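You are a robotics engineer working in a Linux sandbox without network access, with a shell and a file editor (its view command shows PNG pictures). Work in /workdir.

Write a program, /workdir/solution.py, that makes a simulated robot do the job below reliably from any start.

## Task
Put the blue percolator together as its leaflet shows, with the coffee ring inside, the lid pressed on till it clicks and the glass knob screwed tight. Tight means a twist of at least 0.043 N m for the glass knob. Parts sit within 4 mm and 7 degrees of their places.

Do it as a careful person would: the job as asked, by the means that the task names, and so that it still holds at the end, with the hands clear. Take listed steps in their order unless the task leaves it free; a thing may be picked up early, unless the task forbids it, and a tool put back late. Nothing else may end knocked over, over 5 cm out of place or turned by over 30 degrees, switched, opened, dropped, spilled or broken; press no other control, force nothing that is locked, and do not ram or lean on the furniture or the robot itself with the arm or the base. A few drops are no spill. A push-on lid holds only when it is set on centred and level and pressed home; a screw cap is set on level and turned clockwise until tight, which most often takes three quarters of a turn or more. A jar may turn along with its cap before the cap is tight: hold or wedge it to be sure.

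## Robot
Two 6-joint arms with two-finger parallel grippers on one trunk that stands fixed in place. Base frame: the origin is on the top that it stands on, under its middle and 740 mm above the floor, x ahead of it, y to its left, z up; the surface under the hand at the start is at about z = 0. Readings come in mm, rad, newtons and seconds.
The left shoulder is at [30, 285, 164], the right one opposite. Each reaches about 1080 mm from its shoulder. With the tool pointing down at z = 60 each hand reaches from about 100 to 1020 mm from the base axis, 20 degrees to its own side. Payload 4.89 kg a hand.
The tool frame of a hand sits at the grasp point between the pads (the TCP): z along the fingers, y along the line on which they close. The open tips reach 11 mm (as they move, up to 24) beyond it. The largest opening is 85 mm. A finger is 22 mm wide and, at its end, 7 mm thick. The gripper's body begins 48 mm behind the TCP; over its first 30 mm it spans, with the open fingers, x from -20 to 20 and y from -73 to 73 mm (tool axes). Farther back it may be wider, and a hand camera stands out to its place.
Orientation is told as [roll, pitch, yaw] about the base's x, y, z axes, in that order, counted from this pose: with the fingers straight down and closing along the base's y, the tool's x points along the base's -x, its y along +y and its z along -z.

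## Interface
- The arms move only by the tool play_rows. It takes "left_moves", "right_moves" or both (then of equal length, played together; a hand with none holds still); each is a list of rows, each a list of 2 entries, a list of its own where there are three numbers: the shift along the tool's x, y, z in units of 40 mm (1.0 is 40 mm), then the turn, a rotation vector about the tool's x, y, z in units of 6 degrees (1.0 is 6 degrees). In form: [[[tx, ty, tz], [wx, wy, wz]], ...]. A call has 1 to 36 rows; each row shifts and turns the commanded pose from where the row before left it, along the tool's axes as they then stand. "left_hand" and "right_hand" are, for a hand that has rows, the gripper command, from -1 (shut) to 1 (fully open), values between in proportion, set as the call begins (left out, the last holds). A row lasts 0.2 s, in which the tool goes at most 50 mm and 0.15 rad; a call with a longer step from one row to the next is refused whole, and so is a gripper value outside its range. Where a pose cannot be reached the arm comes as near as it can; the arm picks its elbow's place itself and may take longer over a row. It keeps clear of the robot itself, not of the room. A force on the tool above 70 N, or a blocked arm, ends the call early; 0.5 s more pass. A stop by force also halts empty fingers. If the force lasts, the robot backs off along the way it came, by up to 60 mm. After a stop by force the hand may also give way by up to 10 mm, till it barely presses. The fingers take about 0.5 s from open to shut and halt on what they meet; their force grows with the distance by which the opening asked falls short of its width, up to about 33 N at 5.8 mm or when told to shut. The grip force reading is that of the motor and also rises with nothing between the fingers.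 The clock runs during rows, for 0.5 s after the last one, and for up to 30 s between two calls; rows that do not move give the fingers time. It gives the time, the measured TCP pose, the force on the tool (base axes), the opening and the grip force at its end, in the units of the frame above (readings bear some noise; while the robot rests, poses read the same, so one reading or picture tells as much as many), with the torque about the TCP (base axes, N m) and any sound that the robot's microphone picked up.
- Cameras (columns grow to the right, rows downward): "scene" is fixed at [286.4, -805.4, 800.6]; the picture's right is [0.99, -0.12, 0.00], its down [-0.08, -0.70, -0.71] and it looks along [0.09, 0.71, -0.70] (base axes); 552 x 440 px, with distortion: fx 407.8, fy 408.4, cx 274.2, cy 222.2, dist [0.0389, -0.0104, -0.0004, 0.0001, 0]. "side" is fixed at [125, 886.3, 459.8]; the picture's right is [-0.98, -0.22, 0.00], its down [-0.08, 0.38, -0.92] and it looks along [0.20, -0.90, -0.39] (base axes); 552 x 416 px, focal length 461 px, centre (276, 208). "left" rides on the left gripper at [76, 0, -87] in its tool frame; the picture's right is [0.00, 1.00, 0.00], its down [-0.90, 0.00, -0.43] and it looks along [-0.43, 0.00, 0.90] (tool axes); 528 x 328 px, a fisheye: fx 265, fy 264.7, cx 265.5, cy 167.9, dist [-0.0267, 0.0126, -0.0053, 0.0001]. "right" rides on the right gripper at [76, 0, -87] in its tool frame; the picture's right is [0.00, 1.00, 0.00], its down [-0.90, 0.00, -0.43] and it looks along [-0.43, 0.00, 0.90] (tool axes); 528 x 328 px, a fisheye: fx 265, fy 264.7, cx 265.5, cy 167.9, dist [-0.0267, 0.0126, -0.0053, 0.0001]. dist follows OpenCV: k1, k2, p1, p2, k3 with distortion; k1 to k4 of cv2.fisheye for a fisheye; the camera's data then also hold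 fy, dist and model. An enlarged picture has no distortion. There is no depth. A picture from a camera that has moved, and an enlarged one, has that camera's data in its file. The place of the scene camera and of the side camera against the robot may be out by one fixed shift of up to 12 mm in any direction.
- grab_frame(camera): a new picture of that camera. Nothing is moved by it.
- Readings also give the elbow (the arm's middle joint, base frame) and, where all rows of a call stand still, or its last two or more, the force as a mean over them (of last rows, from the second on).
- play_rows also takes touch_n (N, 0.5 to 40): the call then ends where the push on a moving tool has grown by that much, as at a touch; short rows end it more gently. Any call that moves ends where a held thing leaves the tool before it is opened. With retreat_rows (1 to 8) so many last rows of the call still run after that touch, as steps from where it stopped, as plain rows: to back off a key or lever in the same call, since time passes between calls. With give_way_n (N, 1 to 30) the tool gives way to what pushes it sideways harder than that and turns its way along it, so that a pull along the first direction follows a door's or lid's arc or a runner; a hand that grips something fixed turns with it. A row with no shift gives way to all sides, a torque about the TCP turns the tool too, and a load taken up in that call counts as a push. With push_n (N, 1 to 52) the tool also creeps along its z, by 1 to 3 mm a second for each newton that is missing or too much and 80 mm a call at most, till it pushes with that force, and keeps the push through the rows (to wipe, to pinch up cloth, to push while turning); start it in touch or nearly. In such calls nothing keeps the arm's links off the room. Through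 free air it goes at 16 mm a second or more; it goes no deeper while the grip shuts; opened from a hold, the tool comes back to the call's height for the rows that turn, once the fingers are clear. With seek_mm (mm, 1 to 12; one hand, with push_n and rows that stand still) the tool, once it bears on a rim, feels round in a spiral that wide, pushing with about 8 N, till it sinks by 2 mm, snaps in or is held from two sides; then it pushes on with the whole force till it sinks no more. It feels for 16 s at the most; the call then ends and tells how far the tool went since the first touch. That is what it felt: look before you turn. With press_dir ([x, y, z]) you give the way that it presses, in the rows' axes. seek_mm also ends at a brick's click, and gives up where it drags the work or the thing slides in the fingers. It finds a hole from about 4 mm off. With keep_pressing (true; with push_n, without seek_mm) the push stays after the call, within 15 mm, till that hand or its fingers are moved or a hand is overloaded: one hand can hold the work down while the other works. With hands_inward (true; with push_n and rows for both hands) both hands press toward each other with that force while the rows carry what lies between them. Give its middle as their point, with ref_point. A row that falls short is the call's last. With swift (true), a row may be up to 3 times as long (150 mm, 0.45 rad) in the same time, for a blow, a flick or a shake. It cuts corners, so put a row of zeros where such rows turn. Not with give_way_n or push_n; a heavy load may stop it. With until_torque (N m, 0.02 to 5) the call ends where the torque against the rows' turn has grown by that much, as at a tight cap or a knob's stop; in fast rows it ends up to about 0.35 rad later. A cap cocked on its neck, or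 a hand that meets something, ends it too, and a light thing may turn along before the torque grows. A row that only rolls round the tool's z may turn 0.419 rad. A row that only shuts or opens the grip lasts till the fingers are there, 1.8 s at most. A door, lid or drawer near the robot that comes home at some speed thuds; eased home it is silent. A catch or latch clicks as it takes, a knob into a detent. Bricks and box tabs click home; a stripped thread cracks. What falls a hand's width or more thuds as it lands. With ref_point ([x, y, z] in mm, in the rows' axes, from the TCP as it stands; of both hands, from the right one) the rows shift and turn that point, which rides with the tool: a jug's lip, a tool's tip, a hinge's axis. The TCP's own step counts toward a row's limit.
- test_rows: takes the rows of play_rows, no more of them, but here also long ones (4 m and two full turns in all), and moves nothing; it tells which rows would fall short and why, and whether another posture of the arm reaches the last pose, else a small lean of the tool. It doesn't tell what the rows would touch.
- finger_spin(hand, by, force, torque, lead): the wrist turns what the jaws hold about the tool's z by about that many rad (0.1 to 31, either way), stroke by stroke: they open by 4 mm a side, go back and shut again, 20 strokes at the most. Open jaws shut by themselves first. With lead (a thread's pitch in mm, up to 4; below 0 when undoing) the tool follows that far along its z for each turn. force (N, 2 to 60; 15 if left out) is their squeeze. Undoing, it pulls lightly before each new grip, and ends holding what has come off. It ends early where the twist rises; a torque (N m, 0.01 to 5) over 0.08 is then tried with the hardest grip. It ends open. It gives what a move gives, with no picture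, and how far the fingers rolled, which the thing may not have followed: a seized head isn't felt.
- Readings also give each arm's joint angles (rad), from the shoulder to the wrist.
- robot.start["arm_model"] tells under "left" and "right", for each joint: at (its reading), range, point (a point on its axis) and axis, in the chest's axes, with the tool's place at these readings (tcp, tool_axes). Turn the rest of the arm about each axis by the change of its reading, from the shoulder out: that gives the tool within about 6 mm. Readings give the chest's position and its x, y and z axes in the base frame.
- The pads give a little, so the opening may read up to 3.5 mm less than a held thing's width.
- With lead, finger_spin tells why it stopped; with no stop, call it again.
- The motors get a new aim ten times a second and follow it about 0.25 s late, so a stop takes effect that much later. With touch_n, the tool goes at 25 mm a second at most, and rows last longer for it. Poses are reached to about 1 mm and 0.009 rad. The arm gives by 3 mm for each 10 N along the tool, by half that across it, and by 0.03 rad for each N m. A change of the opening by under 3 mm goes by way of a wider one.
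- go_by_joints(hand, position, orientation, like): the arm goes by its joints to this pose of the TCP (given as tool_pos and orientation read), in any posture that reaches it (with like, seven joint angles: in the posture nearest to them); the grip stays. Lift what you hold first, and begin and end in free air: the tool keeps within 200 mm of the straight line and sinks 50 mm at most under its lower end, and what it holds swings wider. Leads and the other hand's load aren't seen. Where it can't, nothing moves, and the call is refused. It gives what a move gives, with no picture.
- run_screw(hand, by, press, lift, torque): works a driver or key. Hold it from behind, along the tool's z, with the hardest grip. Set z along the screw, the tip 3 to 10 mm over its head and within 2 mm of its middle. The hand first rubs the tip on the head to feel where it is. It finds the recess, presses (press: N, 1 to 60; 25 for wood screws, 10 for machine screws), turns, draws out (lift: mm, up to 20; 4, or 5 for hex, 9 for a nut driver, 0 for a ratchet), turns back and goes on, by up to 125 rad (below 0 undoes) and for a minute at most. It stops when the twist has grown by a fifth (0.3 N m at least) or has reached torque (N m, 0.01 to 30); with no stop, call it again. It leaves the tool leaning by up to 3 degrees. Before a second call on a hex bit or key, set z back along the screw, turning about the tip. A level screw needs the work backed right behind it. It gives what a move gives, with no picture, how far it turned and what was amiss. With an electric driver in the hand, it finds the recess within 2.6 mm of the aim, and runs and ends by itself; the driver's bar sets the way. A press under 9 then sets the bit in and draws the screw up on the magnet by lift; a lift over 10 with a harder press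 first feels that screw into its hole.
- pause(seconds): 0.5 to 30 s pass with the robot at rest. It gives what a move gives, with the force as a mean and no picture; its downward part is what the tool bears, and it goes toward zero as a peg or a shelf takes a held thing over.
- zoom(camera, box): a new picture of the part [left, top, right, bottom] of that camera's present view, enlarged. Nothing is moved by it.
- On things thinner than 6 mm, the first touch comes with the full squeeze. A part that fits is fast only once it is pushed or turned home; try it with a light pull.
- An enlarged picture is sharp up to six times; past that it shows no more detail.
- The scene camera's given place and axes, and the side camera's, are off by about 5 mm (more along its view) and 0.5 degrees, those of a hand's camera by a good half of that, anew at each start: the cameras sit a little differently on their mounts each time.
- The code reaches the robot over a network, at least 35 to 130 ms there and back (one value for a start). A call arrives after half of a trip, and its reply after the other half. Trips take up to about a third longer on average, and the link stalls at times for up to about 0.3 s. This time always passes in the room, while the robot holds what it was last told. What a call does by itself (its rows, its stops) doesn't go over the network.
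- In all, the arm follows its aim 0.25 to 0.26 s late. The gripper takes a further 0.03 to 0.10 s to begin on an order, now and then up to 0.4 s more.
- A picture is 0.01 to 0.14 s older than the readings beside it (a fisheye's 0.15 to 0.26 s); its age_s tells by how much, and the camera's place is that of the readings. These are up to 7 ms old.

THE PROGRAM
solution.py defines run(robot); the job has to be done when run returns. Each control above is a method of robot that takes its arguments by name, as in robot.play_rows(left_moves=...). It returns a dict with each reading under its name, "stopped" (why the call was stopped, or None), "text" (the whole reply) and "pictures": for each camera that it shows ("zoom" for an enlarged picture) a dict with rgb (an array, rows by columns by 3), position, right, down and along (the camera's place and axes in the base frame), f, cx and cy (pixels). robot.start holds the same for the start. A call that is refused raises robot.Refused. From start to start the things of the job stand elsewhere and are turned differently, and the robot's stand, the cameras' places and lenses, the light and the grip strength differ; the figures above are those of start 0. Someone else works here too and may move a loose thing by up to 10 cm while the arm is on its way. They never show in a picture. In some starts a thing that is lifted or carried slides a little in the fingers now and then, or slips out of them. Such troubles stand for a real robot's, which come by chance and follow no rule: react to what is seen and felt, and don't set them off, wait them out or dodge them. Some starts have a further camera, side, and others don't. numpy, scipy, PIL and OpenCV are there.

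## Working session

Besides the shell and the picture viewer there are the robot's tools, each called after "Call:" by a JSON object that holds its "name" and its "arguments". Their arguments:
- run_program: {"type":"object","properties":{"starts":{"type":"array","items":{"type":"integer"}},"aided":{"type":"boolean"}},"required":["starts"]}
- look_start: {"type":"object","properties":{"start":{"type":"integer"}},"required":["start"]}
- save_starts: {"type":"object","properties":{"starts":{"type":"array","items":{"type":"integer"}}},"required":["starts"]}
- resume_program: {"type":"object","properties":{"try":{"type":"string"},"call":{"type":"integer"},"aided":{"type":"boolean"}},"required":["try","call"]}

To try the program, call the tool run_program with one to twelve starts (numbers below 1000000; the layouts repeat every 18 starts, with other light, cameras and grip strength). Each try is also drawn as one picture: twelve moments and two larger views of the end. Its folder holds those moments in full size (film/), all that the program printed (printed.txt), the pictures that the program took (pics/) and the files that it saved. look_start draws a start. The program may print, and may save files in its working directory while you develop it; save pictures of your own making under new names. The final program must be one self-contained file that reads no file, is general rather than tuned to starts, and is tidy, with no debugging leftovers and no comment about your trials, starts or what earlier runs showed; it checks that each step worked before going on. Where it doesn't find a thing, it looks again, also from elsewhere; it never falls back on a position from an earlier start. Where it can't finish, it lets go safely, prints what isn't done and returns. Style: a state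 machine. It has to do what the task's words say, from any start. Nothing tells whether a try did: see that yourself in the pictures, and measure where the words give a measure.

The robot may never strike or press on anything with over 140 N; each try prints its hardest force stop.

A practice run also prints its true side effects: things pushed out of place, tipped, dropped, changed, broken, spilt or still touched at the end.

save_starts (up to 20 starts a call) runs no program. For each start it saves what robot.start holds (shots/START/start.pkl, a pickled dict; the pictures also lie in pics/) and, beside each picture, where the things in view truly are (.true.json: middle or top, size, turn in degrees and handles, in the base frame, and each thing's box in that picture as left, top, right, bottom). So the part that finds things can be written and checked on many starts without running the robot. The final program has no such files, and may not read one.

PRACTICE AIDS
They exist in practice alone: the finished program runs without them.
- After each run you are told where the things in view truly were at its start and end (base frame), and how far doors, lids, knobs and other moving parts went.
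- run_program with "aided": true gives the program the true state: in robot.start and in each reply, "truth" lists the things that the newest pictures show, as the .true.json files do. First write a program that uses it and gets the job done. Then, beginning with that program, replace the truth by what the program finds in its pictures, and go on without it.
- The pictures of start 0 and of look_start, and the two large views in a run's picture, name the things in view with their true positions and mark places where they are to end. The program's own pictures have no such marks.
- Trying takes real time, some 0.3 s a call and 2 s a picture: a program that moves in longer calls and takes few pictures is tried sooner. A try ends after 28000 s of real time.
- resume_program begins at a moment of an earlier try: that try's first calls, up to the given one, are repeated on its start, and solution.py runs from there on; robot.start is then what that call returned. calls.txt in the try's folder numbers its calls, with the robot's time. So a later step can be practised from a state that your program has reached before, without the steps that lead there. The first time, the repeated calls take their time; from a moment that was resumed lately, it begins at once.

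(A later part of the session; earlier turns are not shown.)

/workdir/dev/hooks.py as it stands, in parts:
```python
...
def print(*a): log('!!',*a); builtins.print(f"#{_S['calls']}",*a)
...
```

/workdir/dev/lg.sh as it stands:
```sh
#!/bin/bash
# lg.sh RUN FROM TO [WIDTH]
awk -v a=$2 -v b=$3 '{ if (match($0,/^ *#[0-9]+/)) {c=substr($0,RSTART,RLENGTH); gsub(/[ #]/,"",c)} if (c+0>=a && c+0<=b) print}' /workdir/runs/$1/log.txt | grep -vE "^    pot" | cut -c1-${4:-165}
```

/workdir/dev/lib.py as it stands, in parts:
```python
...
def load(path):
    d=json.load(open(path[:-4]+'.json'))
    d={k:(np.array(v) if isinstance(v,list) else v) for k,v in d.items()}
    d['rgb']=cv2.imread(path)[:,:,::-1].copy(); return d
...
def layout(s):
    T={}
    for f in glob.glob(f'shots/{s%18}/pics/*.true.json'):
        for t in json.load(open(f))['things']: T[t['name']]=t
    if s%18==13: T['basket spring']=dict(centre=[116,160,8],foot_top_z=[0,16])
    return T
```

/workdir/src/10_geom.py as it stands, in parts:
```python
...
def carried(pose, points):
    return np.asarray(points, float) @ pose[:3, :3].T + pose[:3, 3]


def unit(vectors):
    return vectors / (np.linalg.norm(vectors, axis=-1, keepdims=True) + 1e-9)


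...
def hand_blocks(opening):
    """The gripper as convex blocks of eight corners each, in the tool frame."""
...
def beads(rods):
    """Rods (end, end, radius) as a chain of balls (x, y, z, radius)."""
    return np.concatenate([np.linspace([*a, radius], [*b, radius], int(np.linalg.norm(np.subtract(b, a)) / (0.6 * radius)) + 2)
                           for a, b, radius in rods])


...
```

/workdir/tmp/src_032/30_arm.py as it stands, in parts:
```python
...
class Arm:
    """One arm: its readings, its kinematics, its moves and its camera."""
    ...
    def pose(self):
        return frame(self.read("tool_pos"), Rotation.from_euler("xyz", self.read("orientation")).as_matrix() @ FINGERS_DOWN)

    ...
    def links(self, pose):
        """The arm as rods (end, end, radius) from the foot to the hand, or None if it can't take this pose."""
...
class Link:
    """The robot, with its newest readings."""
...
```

View /workdir/tmp/m.png

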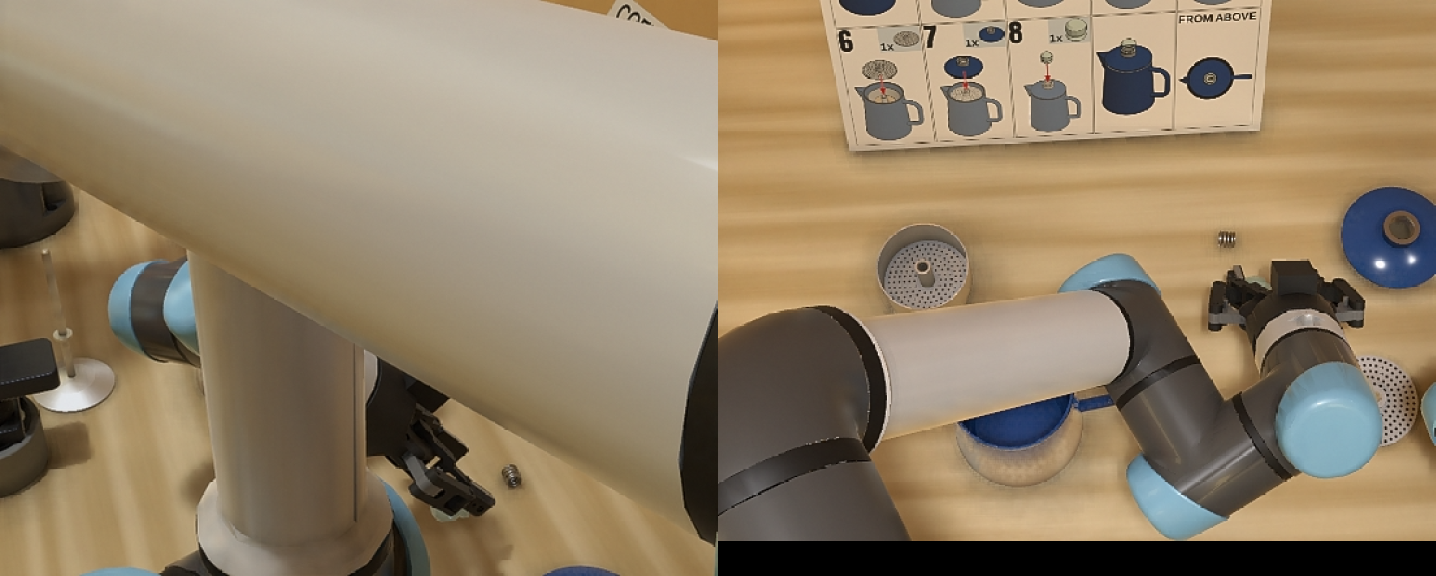

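```bash
cd /workdir && cat > dev/t40.py <<'E'
from lib import *
S=pickle.load(open('runs/034_start59/snap.pkl','rb'))
class R: start=pickle.load(open('shots/5/start.pkl','rb'))
print(layout(59)['percolator leaflet'])
link=Link(R); arms=[Arm(link,'left'),Arm(link,'right')]
n=unit(np.array([-1,0,0.73]))
for c,(st,b) in S.items():
    z=pickle.loads(b); link.reading.update(z['reading']); a=arms[z['arm']]; L=a.links(a.pose)
    if L is None: continue
    B=np.concatenate([beads(L[4:]),np.pad(carried(a.pose,hand_blocks(a.opening).reshape(-1,3)),((0,0),(0,1)))]); B=B[(B[:,2]<330)&(abs(B[:,1]-25)<230)]
    if len(B):
        g=((B[:,:3]-[599,25,133])@n-B[:,3])
        if g.min()<45: print(c,st,a.pose[:3,3].round(),g.min().round(),B[g.argmin()].round(),round(z['edge']))
E
cd dev; python3 t40.py; grep -n "!!" ../runs/034_start59/log.txt | head -12; ./lg.sh 034_start59 105 160 | grep -vE "^#" | head
```

```text
{'name': 'percolator leaflet', 'centre': [599.0, 25.0, 133.0], 'size': [420.0, 193.0, 265.0], 'yaw': -90.0, 'tilt': 0, 'foot_top_z': [0.0, 265.0], 'box': [4, 94, 254, 277]}
31:!! pump stem tipped [272. 204.   0.] -> [132.0, 81.0, 80.0] tilt 0 
47:!!   holds pump stem true tilt 0 after 1 setbacks
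48:!! pump stem tipped [343. 221.   0.] -> [361.0, 253.0, 22.0] tilt 103 
68:!! pump stem, find: it has tumbled
92:!!   holds pump stem true tilt 0 after 2 setbacks
106:!! spring tipped [345. 104.   0.] -> [332.0, 110.0, 7.0] tilt 90 
115:!! spring, find: it has tumbled
139:!!   holds spring true tilt 1 after 2 setbacks
140:!! spring tipped [ 236. -164.    0.] -> [232.0, -178.0, 7.0] tilt 90 
149:!! spring, find: it has tumbled
162:!! spring, put_back: it still lies on its side
175:!! spring, put_back: it still lies on its side
    pump stem [360. 308.] [0.33, 0.3, 0.27] true [361. 253. -48.] tilt 103 
    cpu 23
    left lean 0 roll 0.2
   #130 any pump stem {0: 0.01, 103: 0.2} -> None true [361.0, 253.0, 22.0] 103 152.0
    cpu 8
    pump stem [358. 264.] [0.47, 0.35, 0.33] true [361. 253. -48.] tilt 103 
    cpu 23
    left lean 0 roll -0.2
```

View /workdir/runs/034_start59/film.png

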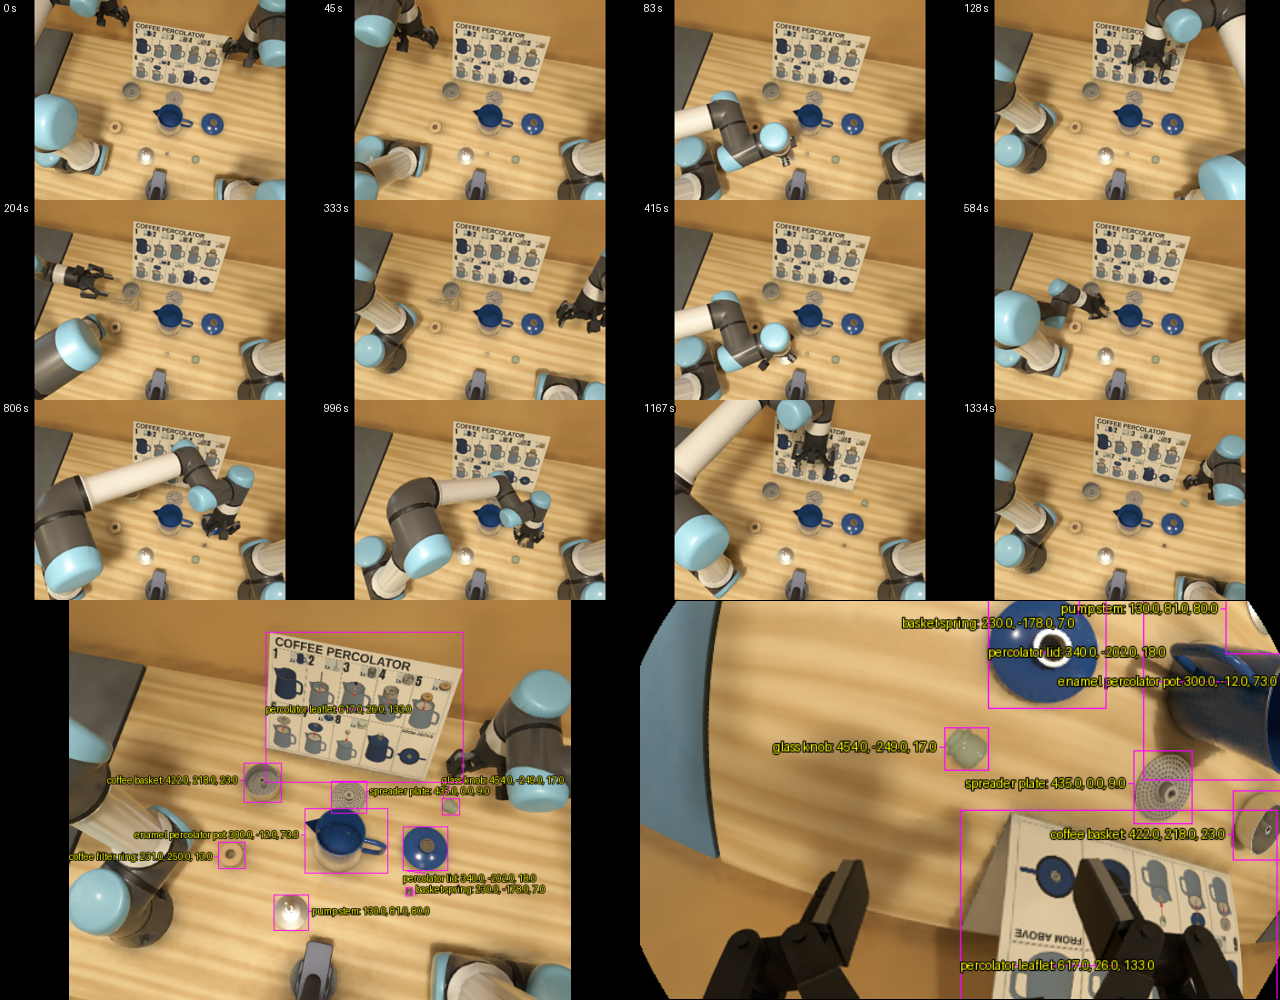

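```bash
cd /workdir && ls && wc -l src/*.py && cat dev/build.sh && cat src/00_head.py src/10_geom.py src/15_parts.py
```

```text
dev
pics
runs
shots
solution.py
src
start0
tmp
   18 src/00_head.py
  111 src/10_geom.py
  137 src/15_parts.py
  107 src/20_view.py
  128 src/25_sight.py
  191 src/30_arm.py
  134 src/40_cell.py
  578 src/60_job.py
 1404 total
#!/bin/bash
# build.sh final | dev [experiment.py] | resume TRY CALL [experiment.py]
cd /workdir
python3 - "$@" <<'P'
import sys,glob,re,pickle,base64
s='\n\n'.join(open(f).read().rstrip('\n')+'\n' for f in sorted(glob.glob('src/*.py')))
a=sys.argv[1:]
if a[0]!='final':
    states=re.findall(r'    def (\w+)\(self\):\n',s[s.index('    # States.'):]); res=None
    if a[0]=='resume':
        snaps=pickle.load(open(f'runs/{a[1]}/snap.pkl','rb')); c=int(a[2]); print('state',snaps[c][0])
        res=base64.b64encode(pickle.dumps((c,*snaps[c])))
    s+=f"\nRESUME={res!r}\nSTATES={states}\n"+open('dev/hooks.py').read()
    if a[-1].endswith('.py'): s+='\n'+open(a[-1]).read()
open('solution.py','w').write(s); compile(s,'solution.py','exec')
P
"""Puts the blue percolator together as its leaflet shows.

The hand cameras find the parts by their round edges. A state machine then takes each part in
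turn, measures it in the fingers and the pot below it, lowers it by touch and checks its seat.
Lengths are in mm, angles in rad, poses 4 x 4 matrices in the base frame.
"""
import heapq
import re
from dataclasses import dataclass
from functools import cached_property, lru_cache
from itertools import chain, islice, product, takewhile

import cv2
import numpy as np
from scipy.optimize import least_squares
from scipy.spatial import cKDTree
from scipy.spatial.transform import Rotation

# ---------------------------------------------------------------- geometry

UP = np.array([0.0, 0.0, 1.0])
FINGERS_DOWN = np.diag([-1.0, 1.0, -1.0])


def frame(position, axes=np.eye(3)):
    """A pose as a 4 x 4 matrix."""
    pose = np.eye(4)
    pose[:3, :3], pose[:3, 3] = axes, position
    return pose


def turn(vector):
    return Rotation.from_rotvec(vector).as_matrix()


def turn_vector(axes):
    return Rotation.from_matrix(axes).as_rotvec()


def shifted(pose, shift):
    return frame(pose[:3, 3] + shift, pose[:3, :3])


def carried(pose, points):
    return np.asarray(points, float) @ pose[:3, :3].T + pose[:3, 3]


def unit(vectors):
    return vectors / (np.linalg.norm(vectors, axis=-1, keepdims=True) + 1e-9)


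def wrap(angle):
    return (angle + np.pi) % (2 * np.pi) - np.pi


def hand_axes(yaw, lean=0.0):
    """Fingers down, turned by yaw, then leant about the line on which they close."""
    return turn(UP * yaw) @ FINGERS_DOWN @ turn([0.0, lean, 0.0])


def yaw_of(pose):
    return np.arctan2(-pose[0, 1], pose[1, 1])


def tilt_of(pose):
    return np.arccos(np.clip(pose[2, 2], -1, 1))


def tumbled(pose):
    return tilt_of(pose) > 1


def slant(tool, place):
    """How far a hand is from pointing down the axis of a part."""
    return np.arccos(np.clip(-tool[:3, 2] @ place[:3, 2], -1, 1))


def between(a, b, share):
    swing = turn_vector(a[:3, :3].T @ b[:3, :3])
    return frame(a[:3, 3] + share * (b[:3, 3] - a[:3, 3]), a[:3, :3] @ turn(share * swing))


def gap_to_rod(points, a, b):
    """Distance of points from the segment a-b."""
    along = b - a
    share = np.clip((points - a) @ along / (along @ along + 1e-9), 0, 1)
    return np.linalg.norm(points - a - share[..., None] * along, axis=-1)


def fingertip(opening):
    """How far the fingertips reach beyond the TCP."""
    return np.sqrt(57.0 ** 2 - (opening / 2 - 6.2) ** 2) - 33.0


def hand_blocks(opening):
    """The gripper as convex blocks of eight corners each, in the tool frame."""
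    def block(half_x, outline, x=0.0):
        return [(x + side * half_x, y, z) for side in (-1, 1) for y, z in outline]

    def box(half_x, y0, y1, z0, z1, x=0.0):
        return block(half_x, [(y0, z0), (y1, z0), (y1, z1), (y0, z1)], x)

    pad, tip = opening / 2, fingertip(opening)
    knuckle = np.interp(opening, [0, 85], [64, 73]), np.interp(opening, [0, 85], [-62, -90])
    finger = np.array([
        box(11, pad, pad + 7, tip - 38, tip),
        box(11, pad + 6, pad + 14, tip - 42, tip - 6),
        block(13.5, [(pad, tip - 39), (pad + 14, tip - 38), (pad + 32, tip - 46), (pad + 28, tip - 58)]),
        block(8, [(pad + 20, tip - 50), (pad + 32, tip - 48), knuckle, (knuckle[0] - 12, knuckle[1] - 8)]),
        block(19, [(pad, tip - 46), (pad + 14, tip - 48), (20, -80), (5, -80)])])
    body = np.array([
        block(13, [(-20, -48), (20, -48), (43, -80), (-43, -80)]),
        box(13, -62, 62, -102, -78),
        box(32, -38, 38, -150, -102),
        box(12, -14, 14, -125, -82, x=-43),
        box(18, -8, 8, -128, -100, x=50),
        box(17, -14, 14, -115, -80, x=80)])
    return np.concatenate([finger, finger * [1, -1, 1], body])


def beads(rods):
    """Rods (end, end, radius) as a chain of balls (x, y, z, radius)."""
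    return np.concatenate([np.linspace([*a, radius], [*b, radius], int(np.linalg.norm(np.subtract(b, a)) / (0.6 * radius)) + 2)
                           for a, b, radius in rods])


def circle(radius, count=24):
    angle = np.linspace(0, 2 * np.pi, count, endpoint=False)
    return radius * np.stack([np.cos(angle), np.sin(angle), 0 * angle], -1)
# ------------------------------------------------------------------- parts

class Body:
    """A round thing. Its outline (radius, height) runs outward along the bottom and back along the top."""

    def __init__(self, outline, ribs=()):
        self.outline, self.ribs = np.array(outline, float), ribs  # ribs: heights of rings that show from the side
        self.steps = np.roll(self.outline, -1, 0) - self.outline
        self.normals = unit(self.steps[:, ::-1] * [1, -1])
        self.radius, self.height = self.outline.max(0)

    def hides(self, points, eye):
        """Which of the points lie behind the body, all in its own frame."""
        rays = unit(eye - points)[:, None]
        starts = points[:, None] + 0.4 * rays
        (radius, z), (wider, higher) = self.outline.T, self.steps.T
        climb = np.where(abs(rays[..., 2]) < 1e-4, 1e-4, rays[..., 2])
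        way, more = (z - starts[..., 2]) / climb, higher / climb
        spot, drift = starts[..., :2] + way[..., None] * rays[..., :2], more[..., None] * rays[..., :2]
        a = (drift ** 2).sum(-1) - wider ** 2 + 1e-9
        b = (spot * drift).sum(-1) - radius * wider
        square = b ** 2 - a * ((spot ** 2).sum(-1) - radius ** 2)
        shares = (-b + np.multiply.outer([-1, 1], np.sqrt(np.maximum(square, 0)))) / a
        return ((square > 0) & (shares >= 0) & (shares <= 1) & (way + shares * more > 0)).any((0, 2))

    def edges(self, eye):
        """Points and directions of the creases and the silhouette, as seen from eye in the body's frame."""
        reach, side = np.hypot(*eye[:2]) + 1e-6, np.arctan2(eye[1], eye[0])
        points, ways = [], []

        def add(radius, angle, z, way):
            points.append(np.stack(np.broadcast_arrays(radius * np.cos(angle), radius * np.sin(angle), z), -1))
            ways.append(np.stack(np.broadcast_arrays(*way, angle)[:3], -1))

        for (radius, z), step, before, after in zip(self.outline, self.steps, np.roll(self.normals, 1, 0), self.normals):
            angle = np.linspace(0, 2 * np.pi, int(14 * np.sqrt(radius)), endpoint=False)
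            facing = [across * (reach * np.cos(angle - side) - radius) + up * (eye[2] - z) > 0 for across, up in (before, after)]
            angle = angle[facing[0] | facing[1] if before @ after < 0.78 else facing[0] != facing[1]]
            add(radius, angle, z, (-np.sin(angle), np.cos(angle), 0.0))
            length = np.linalg.norm(step)
            if length > 3 and after[0] > 0.05:
                grazing = (radius - after[1] * (eye[2] - z) / after[0]) / reach
                share = np.linspace(0, 1, int(2.5 * np.sqrt(length)) + 2)[1:-1]
                for angle in side + np.arccos(np.clip(grazing, -1, 1)) * np.array([-1, 1] if abs(grazing) < 1 else []):
                    add(radius + share * step[0], np.full(len(share), angle), z + share * step[1],
                        (step[0] * np.cos(angle), step[0] * np.sin(angle), step[1]))
        for z in self.ribs if abs(eye[2]) < 0.5 * reach else ():
            angle = side + np.linspace(-1.5, 1.5, 18)
            add(self.radius, angle, z, (-np.sin(angle), np.cos(angle), 0.0))
        points, ways = np.concatenate(points), unit(np.concatenate(ways))
        shown = ~self.hides(points, eye)
        return points[shown], ways[shown]

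    @cached_property
    def skin(self):
        """Points all over the body."""
        spacing = 5.0
        rings = [corner + share * step for corner, step in zip(self.outline, self.steps)
                 for share in np.arange(0, 1, spacing / (np.linalg.norm(step) + 1e-6))]
        return np.array([(radius * np.cos(angle), radius * np.sin(angle), z) for radius, z in rings
                         for angle in np.linspace(0, 2 * np.pi, int(2 * np.pi * radius / spacing) + 3, endpoint=False)])


@dataclass(eq=False)
class Part:
    name: str
    body: Body
    marks: list           # circles (radius, height) that show from above, the outermost first
    tint: tuple           # its redness and yellowness against the table
    seat: float = 0.0     # height of its foot in the finished percolator
    guide: "Part" = None  # what it is centred on
    width: float = 0.0    # the opening that holds it
    tips: float = 0.0     # height of the fingertips over its foot as they hold it
    slack: float = 24.0   # how much wider the fingers open to take it
    lean: float = 30.0    # degrees that the hand may lean
    drop: float = 0.0     # how far it slides down alone, where the hand can't follow
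    aside: float = 0.0    # how far aside it is held for the camera to see it and the percolator apart
    tumbles: tuple = ()   # the tilts, in degrees, at which it may lie after a fall

    def middle(self, place):
        return carried(place, UP * self.body.height / 2)

    def resting(self, spot, way=0.0, tilt=0.0):
        """Its pose when it rests on this spot, tipped by tilt toward the direction way."""
        axes = turn(UP * way) @ turn([0, tilt, 0])
        return frame(spot - axes[:, 2] * [1, 1, 0] * self.body.height / 2 - UP * (self.body.skin @ axes[2]).min(), axes)

    def grasp(self, place, yaw, lean):
        """The tool's pose for holding the part where it is."""
        axes, pinch = hand_axes(yaw, lean), carried(place, UP * (self.tips + 8))
        pinch[2] = max(pinch[2] - 8, 2.5) + 8 * np.cos(lean) + 11 * abs(np.sin(lean))
        return frame(pinch - (fingertip(self.width) - 8) * axes[:, 2], axes)

    def pinched(self, pose):
        """The part's pose in the tool frame once the pads have centred it and squared it up."""
        pinch, axis = carried(pose, UP * self.tips) * [1, 0, 1], unit(pose[:3, 2] * [1, 0, 1])
        return frame(pinch - self.tips * axis, turn([0, np.arctan2(axis[0], axis[2]), 0]))


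POT = Part(
    "pot",
    Body([(0, 0), (61, 0), (52.2, 141), (51.7, 142.4), (52.7, 144), (50.7, 143.4), (50.5, 142), (59, 4), (0, 4)]),
    marks=[(52.6, 145)], tint=(-1.0, -1.15))
STEM = Part(
    "pump stem",
    Body([(0, 0), (40, 0), (40, 2.5), (22, 14), (4, 14), (4, 64.5), (9, 64.5), (9, 65), (4, 65), (4, 158), (2.5, 159), (0, 159)]),
    marks=[(40, 2), (9, 65)], tint=(-0.15, -0.28), seat=4, guide=POT, width=8, tips=104, tumbles=(103,))
SPRING = Part(
    "spring",
    Body([(6, 0), (7.2, 0), (7.2, 15.5), (7, 15.5)], ribs=(3.1, 6.2, 9.3, 12.4)),
    marks=[(7.5, 8)], tint=(-0.07, -0.17), seat=69, guide=STEM, width=15, tips=2.5, lean=40, drop=25, tumbles=(90,))
BASKET = Part(
    "basket",
    Body([(5.5, 0), (44, 0), (44, 45), (42.3, 45), (42.3, 3.5), (7.5, 3.5), (7.5, 44.3), (5.5, 44.3)]),
    marks=[(43.5, 45), (7, 45)], tint=(-0.22, -0.36), seat=85, guide=STEM, width=14.5, tips=25, slack=20, lean=20)
RING = Part(
    "coffee ring",
    Body([(14, 0), (25, 0), (29.5, 4), (30.8, 14), (30.5, 18), (29, 23), (25, 26), (14, 26), (10, 23.5), (8.5, 21), (8.5, 8), (11, 2)]),
    marks=[(31, 14), (11, 22)], tint=(0.07, 0.03), seat=88, guide=BASKET, width=61, tips=6, drop=38)
SPREADER = Part(
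    "spreader plate",
    Body([(5.7, 0), (45, 0), (45, 2.7), (11, 2.7), (11, 18), (5.7, 18)]),
    marks=[(45, 2), (11, 18)], tint=(-0.28, -0.43), seat=130, guide=BASKET, width=21, tips=5, lean=40, aside=15)
LID = Part(
    "lid",
    Body([(49.5, 0), (49.5, 10), (53.5, 10), (53.5, 11), (40, 17), (17.5, 25), (17.5, 35.5), (11.5, 35.5), (11.5, 22), (48, 8), (48, 0)]),
    marks=[(53.5, 10.5), (17.5, 36), (11.5, 36)], tint=(-0.74, -0.9), seat=137, guide=POT, width=34.5, tips=26, aside=15)
KNOB = Part(
    "glass knob",
    Body([(0, 0), (10.8, 0), (10.8, 6.7), (16.3, 6.7), (16.3, 12.7), (17, 25), (16.3, 29), (11, 34), (0, 35)]),
    marks=[(16.7, 22)], tint=(-0.32, -0.18), seat=172, guide=LID, width=33.5, tips=13, lean=50, tumbles=(88, 130, 180))

LEAFLET_ORDER = [POT, STEM, SPRING, BASKET, RING, SPREADER, LID, KNOB]

# The pot's handle lies along its x axis, its spout opposite. Rods are (end, end, radius).
HANDLE_AND_SPOUT = [((58, 0, 121), (101, 0, 121), 8), ((101, 0, 121), (101, 0, 37), 8), ((101, 0, 37), (62, 0, 37), 8),
                    ((-76, 0, 142), (-52, 14, 142), 4), ((-76, 0, 142), (-52, -14, 142), 4), ((-76, 0, 142), (-55, 0, 100), 5)]
```

```bash
cd /workdir && cat src/30_arm.py src/40_cell.py
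```

```text
# -------------------------------------------------------------------- arms

STILL = [[0.0, 0.0, 0.0], [0.0, 0.0, 0.0]]
ROW_MM, ROW_RAD, MOST_ROWS = 40.0, np.radians(6), 36


class Arm:
    """One arm: its readings, its kinematics, its moves and its camera."""

    def __init__(self, link, side):
        self.link, self.side = link, side
        self.sign = 1.0 if side == "left" else -1.0
        model = link.reading["arm_model"][side]
        point, across = np.array(model["point"]), np.array(model["axis"][1])
        self.base = point[0] * [1, 1, 0] + link.reading["chest position"]

        def in_plane(vector):
            return np.linalg.norm(np.cross(vector, across))

        self.upper, self.fore = in_plane(point[3] - point[1]), in_plane(point[4] - point[3])
        self.offset = abs((point[5] - point[0]) @ across)
        self.wrist_link = abs((point[6] - point[5]) @ model["axis"][5])
        self.hand_length = abs((point[5] - model["tcp"]) @ model["axis"][6])
        self.aim = self.pose
        self.lens = link.reading["pictures"][side]
        self.mount = np.linalg.inv(self.pose) @ camera_pose(self.lens)
        self.correction, self.calibrated = np.eye(4), False

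    def read(self, name):
        return self.link.reading[f"{self.side}_{name}"]

    @property
    def pose(self):
        return frame(self.read("tool_pos"), Rotation.from_euler("xyz", self.read("orientation")).as_matrix() @ FINGERS_DOWN)

    @property
    def opening(self):
        return float(self.read("gripper_width"))

    # Kinematics, for the posture with the elbow up.

    def wrist(self, pose):
        return pose[:3, 3] - self.hand_length * pose[:3, 2]

    def heading(self, pose):
        """The direction of the plane in which the arm folds."""
        x, y, _ = self.wrist(pose) - self.base
        return np.arctan2(y, x) + self.sign * np.arcsin(min(1.0, self.offset / np.hypot(x, y)))

    def roll(self, pose):
        """About the angle of the last joint."""
        return wrap(yaw_of(pose) - self.heading(pose))

    def links(self, pose):
        """The arm as rods (end, end, radius) from the foot to the hand, or None if it can't take this pose."""
        wrist, heading = self.wrist(pose), self.heading(pose)
        if np.hypot(*(wrist - self.base)[:2]) < self.offset + 35:
            return None
        ahead = np.array([np.cos(heading), np.sin(heading), 0.0])
        inward = self.sign * np.cross(ahead, UP)
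        bend = self.sign * np.cross(inward, pose[:3, 2])
        if np.linalg.norm(bend) < 0.4:
            return None
        bend = unit(bend)
        corner = wrist - self.wrist_link * bend
        out, height = (corner - self.base) @ ahead, corner[2] - self.base[2]
        span = np.hypot(out, height)
        if not 150 < span < self.upper + self.fore - 25:
            return None
        rise = np.arctan2(height, out) + np.arccos((span ** 2 + self.upper ** 2 - self.fore ** 2) / (2 * span * self.upper))
        elbow = self.base + self.upper * (np.cos(rise) * ahead + np.sin(rise) * UP)
        side = self.offset * inward
        return [(self.base * [1, 1, 0], self.base + 10 * UP, 66.0),
                (self.base, self.base + 1.18 * side, 61.0),
                (self.base + side, elbow + side, 50.0),
                (elbow + 1.1 * side, elbow, 62.0),
                (elbow, corner - side, 42.0),
                (corner - 1.1 * side, corner, 42.0),
                (corner, wrist + 15 * bend, 42.0),
                (wrist - 15 * pose[:3, 2], wrist + 90 * pose[:3, 2], 42.0)]

    # Paths are lists of poses, one for each row.

    @staticmethod
    def line(start, goal, step=30.0):
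        swing = np.linalg.norm(turn_vector(start[:3, :3].T @ goal[:3, :3]))
        count = int(max(1, np.ceil(np.linalg.norm(goal[:3, 3] - start[:3, 3]) / step), np.ceil(swing / 0.13)))
        return [between(start, goal, (k + 1) / count) for k in range(count)]

    def sweep(self, start, goal):
        """A path that swings the wrist round the arm's foot and keeps the last joint within its range."""
        def polar(pose):
            x, y, z = self.wrist(pose) - self.base
            return np.array([np.hypot(x, y), np.arctan2(y, x), z, self.heading(pose) + self.roll(pose)])

        ends = polar(start), polar(goal)
        leans = [frame(np.zeros(3), turn(-UP * end[3]) @ pose[:3, :3]) for end, pose in zip(ends, (start, goal))]

        def at(share):
            radius, angle, z, yaw = ends[0] + share * (ends[1] - ends[0])
            axes = turn(UP * yaw) @ between(*leans, share)[:3, :3]
            wrist = self.base + [radius * np.cos(angle), radius * np.sin(angle), z]
            return frame(wrist + self.hand_length * axes[:, 2], axes)

        probes = [at(share) for share in np.linspace(0, 1, 9)]
        pace = max(max(np.linalg.norm(b[:3, 3] - a[:3, 3]) / 40, np.linalg.norm(turn_vector(a[:3, :3].T @ b[:3, :3])) / 0.14)
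                   for a, b in zip(probes, probes[1:]))
        count = int(np.ceil(8 * pace)) + 1
        return [at((k + 1) / count) for k in range(count)]

    def rows(self, path):
        rows, last = [], self.aim
        for pose in path:
            step = np.linalg.inv(last) @ pose
            rows.append([(step[:3, 3] / ROW_MM).tolist(), (turn_vector(step[:3, :3]) / ROW_RAD).tolist()])
            last = pose
        return rows

    def reaches(self, path, then=()):
        """Whether the robot says that it can follow this path, and go on through the poses in then."""
        path = path[::-1][::int(np.ceil(len(path) / 10))][::-1] + list(then)
        return "fall short" not in self.link.call("test_rows", **{f"{self.side}_moves": self.rows(path)})["text"]

    # Moves return why they were stopped, or None.

    def follow(self, path, opening=None, rest=0, **options):
        path = list(path) + [path[-1] if path else self.aim] * rest
        if opening is not None:
            options[f"{self.side}_hand"] = float(np.clip(opening / 42.5 - 1, -1, 1))
        for first in range(0, len(path), MOST_ROWS):
            piece = path[first:first + MOST_ROWS]
            reply = self.link.call("play_rows", **{f"{self.side}_moves": self.rows(piece)}, **options)
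            self.aim, miss = piece[-1], self.pose[:3, 3] - piece[-1][:3, 3]
            if "push_n" in options:
                self.aim, miss = shifted(self.aim, UP * miss[2]), miss[:2]
            if reply["stopped"] or np.linalg.norm(miss) > (14 if "touch_n" in options else 5):
                self.aim = self.pose
            if reply["stopped"] or np.linalg.norm(miss) > 14:
                return reply["stopped"] or "the arm fell short"
        return None

    def move(self, goal, step=30.0, **options):
        return self.follow(self.line(self.aim, goal, step), **options)

    def grip(self, opening):
        return self.follow([], opening, rest=4)

    def settle(self, goal, point=np.zeros(3), **options):
        """Go to a pose, and trim it until the readings agree at this point of the tool frame."""
        stopped, wanted = self.move(goal, 12.0, **options), goal @ frame(point)
        for _ in range(6):
            error = wanted[:3, 3] - carried(self.pose, point)
            swing = turn_vector(goal[:3, :3] @ self.pose[:3, :3].T)
            if stopped or (np.hypot(*error[:2]) < 0.6 and abs(error[2]) < 1.2 and np.linalg.norm(swing) < 0.007):
                return stopped
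            swing *= np.linalg.norm(swing) > 0.004
            self.aim = frame(wanted[:3, 3] - 0.7 * error, turn(-0.7 * swing) @ goal[:3, :3]) @ frame(-point)
            stopped = self.move(goal, **options)
        return stopped or ("the arm fell short" if np.linalg.norm(goal[:3, 3] - self.pose[:3, 3]) > 2.5 else None)

    # Pictures.

    def picture(self):
        picture = self.link.call("grab_frame", camera=self.side)["pictures"][self.side]
        return View(picture, self.correction, self.pose, self.opening)

    def close_up(self, points):
        """An enlarged picture of the part of the view that holds these points, or None if they are out of sight."""
        view = View(self.lens)
        view.pose = self.pose @ self.mount
        pixels = view.project(points)
        low, high = np.maximum(pixels.min(0) - 6, 0), np.minimum(pixels.max(0) + 6, view.size)
        if min(high - low) < 12:
            return None
        reply = self.link.call("zoom", camera=self.side, box=[int(v) for v in (*low, *high)])
        return View(reply["pictures"]["zoom"], self.correction, self.pose, self.opening)


class Link:
    """The robot, with its newest readings."""

    def __init__(self, robot):
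        self.robot, self.reading = robot, dict(robot.start)
        self.clicked = False  # whether the lid was heard to click, and not to pop up since

    def call(self, name, **arguments):
        reply = getattr(self.robot, name)(**arguments)
        self.reading.update({key: value for key, value in reply.items() if key != "pictures"})
        for sound in re.findall("snap|click|pop", str(reply.get("heard"))):
            self.clicked = sound != "pop"
        return reply
# ---------------------------------------------------------- room to move in

TRUNK = [((0, 0, 0), (0, 0, 900), 22), ((-90, 0, 65), (50, 0, 65), 38), ((0, 0, 0), (0, 0, 20), 58)]
LEAFLET = [((95 + 0.73 * z, -500, z), (95 + 0.73 * z, 500, z), 60) for z in (30, 90, 150, 210)]
SAFE_HEIGHT = 195.0  # over everything on the table
OWN_MARGIN = 14.0    # the robot keeps its hand this much further from its own foot and shoulder
MOST_ROLL = 2.75


@lru_cache
def hand_tree(opening):
    """Points all through the hand, for asking how far something is from it."""
    points = []
    for corners in hand_blocks(opening):
        a, b, c, d = corners[:4]
        lengths = np.linalg.norm([b - a, c - d, d - a, c - b, corners[4] - a], axis=1)
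        counts = (np.array([max(lengths[:2]), max(lengths[2:4]), lengths[4]]) / 4).astype(int) + 2
        face = np.linspace(np.linspace(a, b, counts[0]), np.linspace(d, c, counts[0]), counts[1])
        points.append(np.linspace(face, face + corners[4] - a, counts[2]).reshape(-1, 3))
    return cKDTree(np.concatenate(points), leafsize=32)


def room(arm, pose, opening, obstacles, load=None):
    """The least gap, up to 30 mm, between the arm at this pose and the table or the obstacles (balls x, y, z, radius).

    load is the held part's body and its pose in the tool frame."""
    links = arm.links(pose)
    if links is None or abs(arm.roll(pose)) > MOST_ROLL + 0.15:
        return -np.inf
    high = obstacles[obstacles[:, 2] + obstacles[:, 3] > 70]
    gaps = [30.0] + [(gap_to_rod(high[:, :3], a, b) - high[:, 3] - radius).min() for a, b, radius in links[1:]]
    gaps += [carried(pose, hand_blocks(opening)[10:])[..., 2].min(), links[-2][0][2] - links[-2][2]]
    balls = np.concatenate([obstacles, beads(links[:3]) + [0, 0, 0, OWN_MARGIN], beads(links[3:5])])
    points, radii = carried(np.linalg.inv(pose), balls[:, :3]), balls[:, 3]
    tree, big = hand_tree(round(opening / 3) * 3), radii > 20
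    near = np.linalg.norm(points - np.clip(points, tree.mins, tree.maxes), axis=1) - radii < 30
    for group, bound in ((near & big, 130), (near & ~big, 38)):
        gaps.append(np.min(tree.query(points[group], distance_upper_bound=bound)[0] - radii[group], initial=30))
    if load:
        body, held = load
        axis = carried(held, [UP * 0, UP * body.height])
        gaps.append((gap_to_rod(points[big], *axis) - radii[big]).min() - body.radius + 12)
    return min(gaps)


class Cell:
    """What stands where, and the ways that the arms have among it."""

    def __init__(self, arms):
        self.arms, self.places = arms, {}
        self.far_edge = 0.0  # the farthest that a part has stood; beyond it the leaflet leans back

    def other(self, arm):
        return self.arms[arm is self.arms[0]]

    def obstacles(self, arm, without=(), other_pose=None):
        """The trunk, the other arm, the parts and the leaflet, as balls."""
        other = self.other(arm)
        pose = other.aim if other_pose is None else other_pose
        balls = [beads(TRUNK + (other.links(pose) or []) + [(*carried(pose, [-UP * 100, -UP * 60]), 100)])]
        for part, place in self.places.items():
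            self.far_edge = max(self.far_edge, place[0, 3] + part.body.radius)
            if part not in without:
                balls.append(np.pad(carried(place, part.body.skin), ((0, 0), (0, 1))))
        if POT in self.places:
            extras = beads(HANDLE_AND_SPOUT)
            balls.append(np.c_[carried(self.places[POT], extras[:, :3]), extras[:, 3]])
            balls.append(beads(LEAFLET) + [self.far_edge, 0, 0, 0])
        return np.concatenate(balls)

    def is_free(self, part, place):
        """Whether the part could rest here, clear of the robot's feet and of the other parts."""
        taken = [(arm.base, 75) for arm in self.arms] + [(UP, 50)]
        taken += [(where[:3, 3], other.body.radius) for other, where in self.places.items() if other is not part]
        ends = carried(place, [UP * 0, UP * part.body.height])[:, :2]
        return all(gap_to_rod(middle[:2], *ends) > radius + part.body.radius - 6 for middle, radius in taken)

    def route(self, arm, goal, opening, load=None):
        """A clear path to the goal: straight up, across above everything, straight down. None if there is none."""
        def raised(pose, more=0.0):
            lowest = pose[2, 3] - 28 if load is None else carried(pose @ load[1], load[0].skin)[:, 2].min()
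            return shifted(pose, UP * (max(0.0, SAFE_HEIGHT - lowest) + more))

        def outward(pose):
            away = (arm.wrist(pose) - arm.base) * [1, 1, 0]
            return shifted(pose, unit(away) * np.clip(420 - np.linalg.norm(away), -150, 150))

        obstacles = self.obstacles(arm)
        for more, detour in ((0, False), (0, True), (70, False), (70, True)):
            start, end = raised(arm.aim, more), raised(goal, more)
            stops = [start, outward(start), outward(end), end] if detour else [start, end]
            across = [pose for a, b in zip(stops, stops[1:]) for pose in arm.sweep(a, b)]
            least = min(8.0, room(arm, start, opening, obstacles, load) - 1)
            if all(room(arm, pose, opening, obstacles, load) > least for pose in across):
                return arm.line(arm.aim, start) + across + arm.line(end, goal)
        return None

    def parking(self, arm):
        """A pose out of the other arm's way: as far round to its own side as its shoulder has room."""
        obstacles, best = self.obstacles(arm, other_pose=frame([400, -arm.sign * 700, 400], FINGERS_DOWN)), None
        for heading in np.arange(0, 1.3, 0.15):
            axes = turn(UP * arm.sign * heading)
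            pose = frame(arm.base * [1, 1, 0] + axes @ [480, -arm.sign * arm.offset, 400], axes @ FINGERS_DOWN)
            if best is not None and room(arm, pose, 85, obstacles) < 15:
                break
            best = pose
        return best

    def grasps(self, part, place, usual_arm):
        """Yields the ways to take the part from this place, as (arm, tool pose), the best first."""
        opening, options = part.width + part.slack, []
        obstacles = {arm: self.obstacles(arm, [part], self.parking(self.other(arm))) for arm in self.arms}
        leans = (50, -40, 25, -20, 0) if tumbled(place) else [lean for lean in (0, 10, 20, 30, 40, 50, -10, -20) if lean <= part.lean]
        for arm, lean, yaw in product(self.arms, np.radians(leans), np.radians(np.arange(0, 360, 15))):
            pose = part.grasp(place, yaw_of(place) + yaw, lean)
            stretch = np.hypot(*(arm.wrist(pose) - arm.base)[:2])
            cost = (120 * slant(pose, place) + 8 * (lean < 0) + 3 * abs(arm.roll(pose)) + 5 * (arm is not usual_arm)
                    + 6 * (not arm.calibrated) + max(0, stretch - 600) / 10 + max(0, 230 - stretch) / 3)
            if abs(pose[:3, 1] @ place[:3, 2]) < 0.15 and abs(arm.roll(pose)) < MOST_ROLL and arm.links(pose):
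                heapq.heappush(options, (cost, len(options), False, arm, pose))
        while options:
            cost, number, checked, arm, pose = heapq.heappop(options)
            if checked:
                yield arm, pose
                continue
            gap = np.inf
            for rise in (0, 50, 100, 150, 210):
                gap = gap if gap < 7 else min(gap, room(arm, shifted(pose, UP * rise), opening, obstacles[arm]))
            if gap >= 7:
                heapq.heappush(options, (cost + 1.5 * max(0, 22 - gap), number, True, arm, pose))

    def can_stand_up(self, part, place):
        """Whether a hand can take the lying part from so near its top that it can stand it on its foot."""
        return any(slant(pose, place) < tilt_of(place) - 0.6 for _, pose in self.grasps(part, place, None))
```

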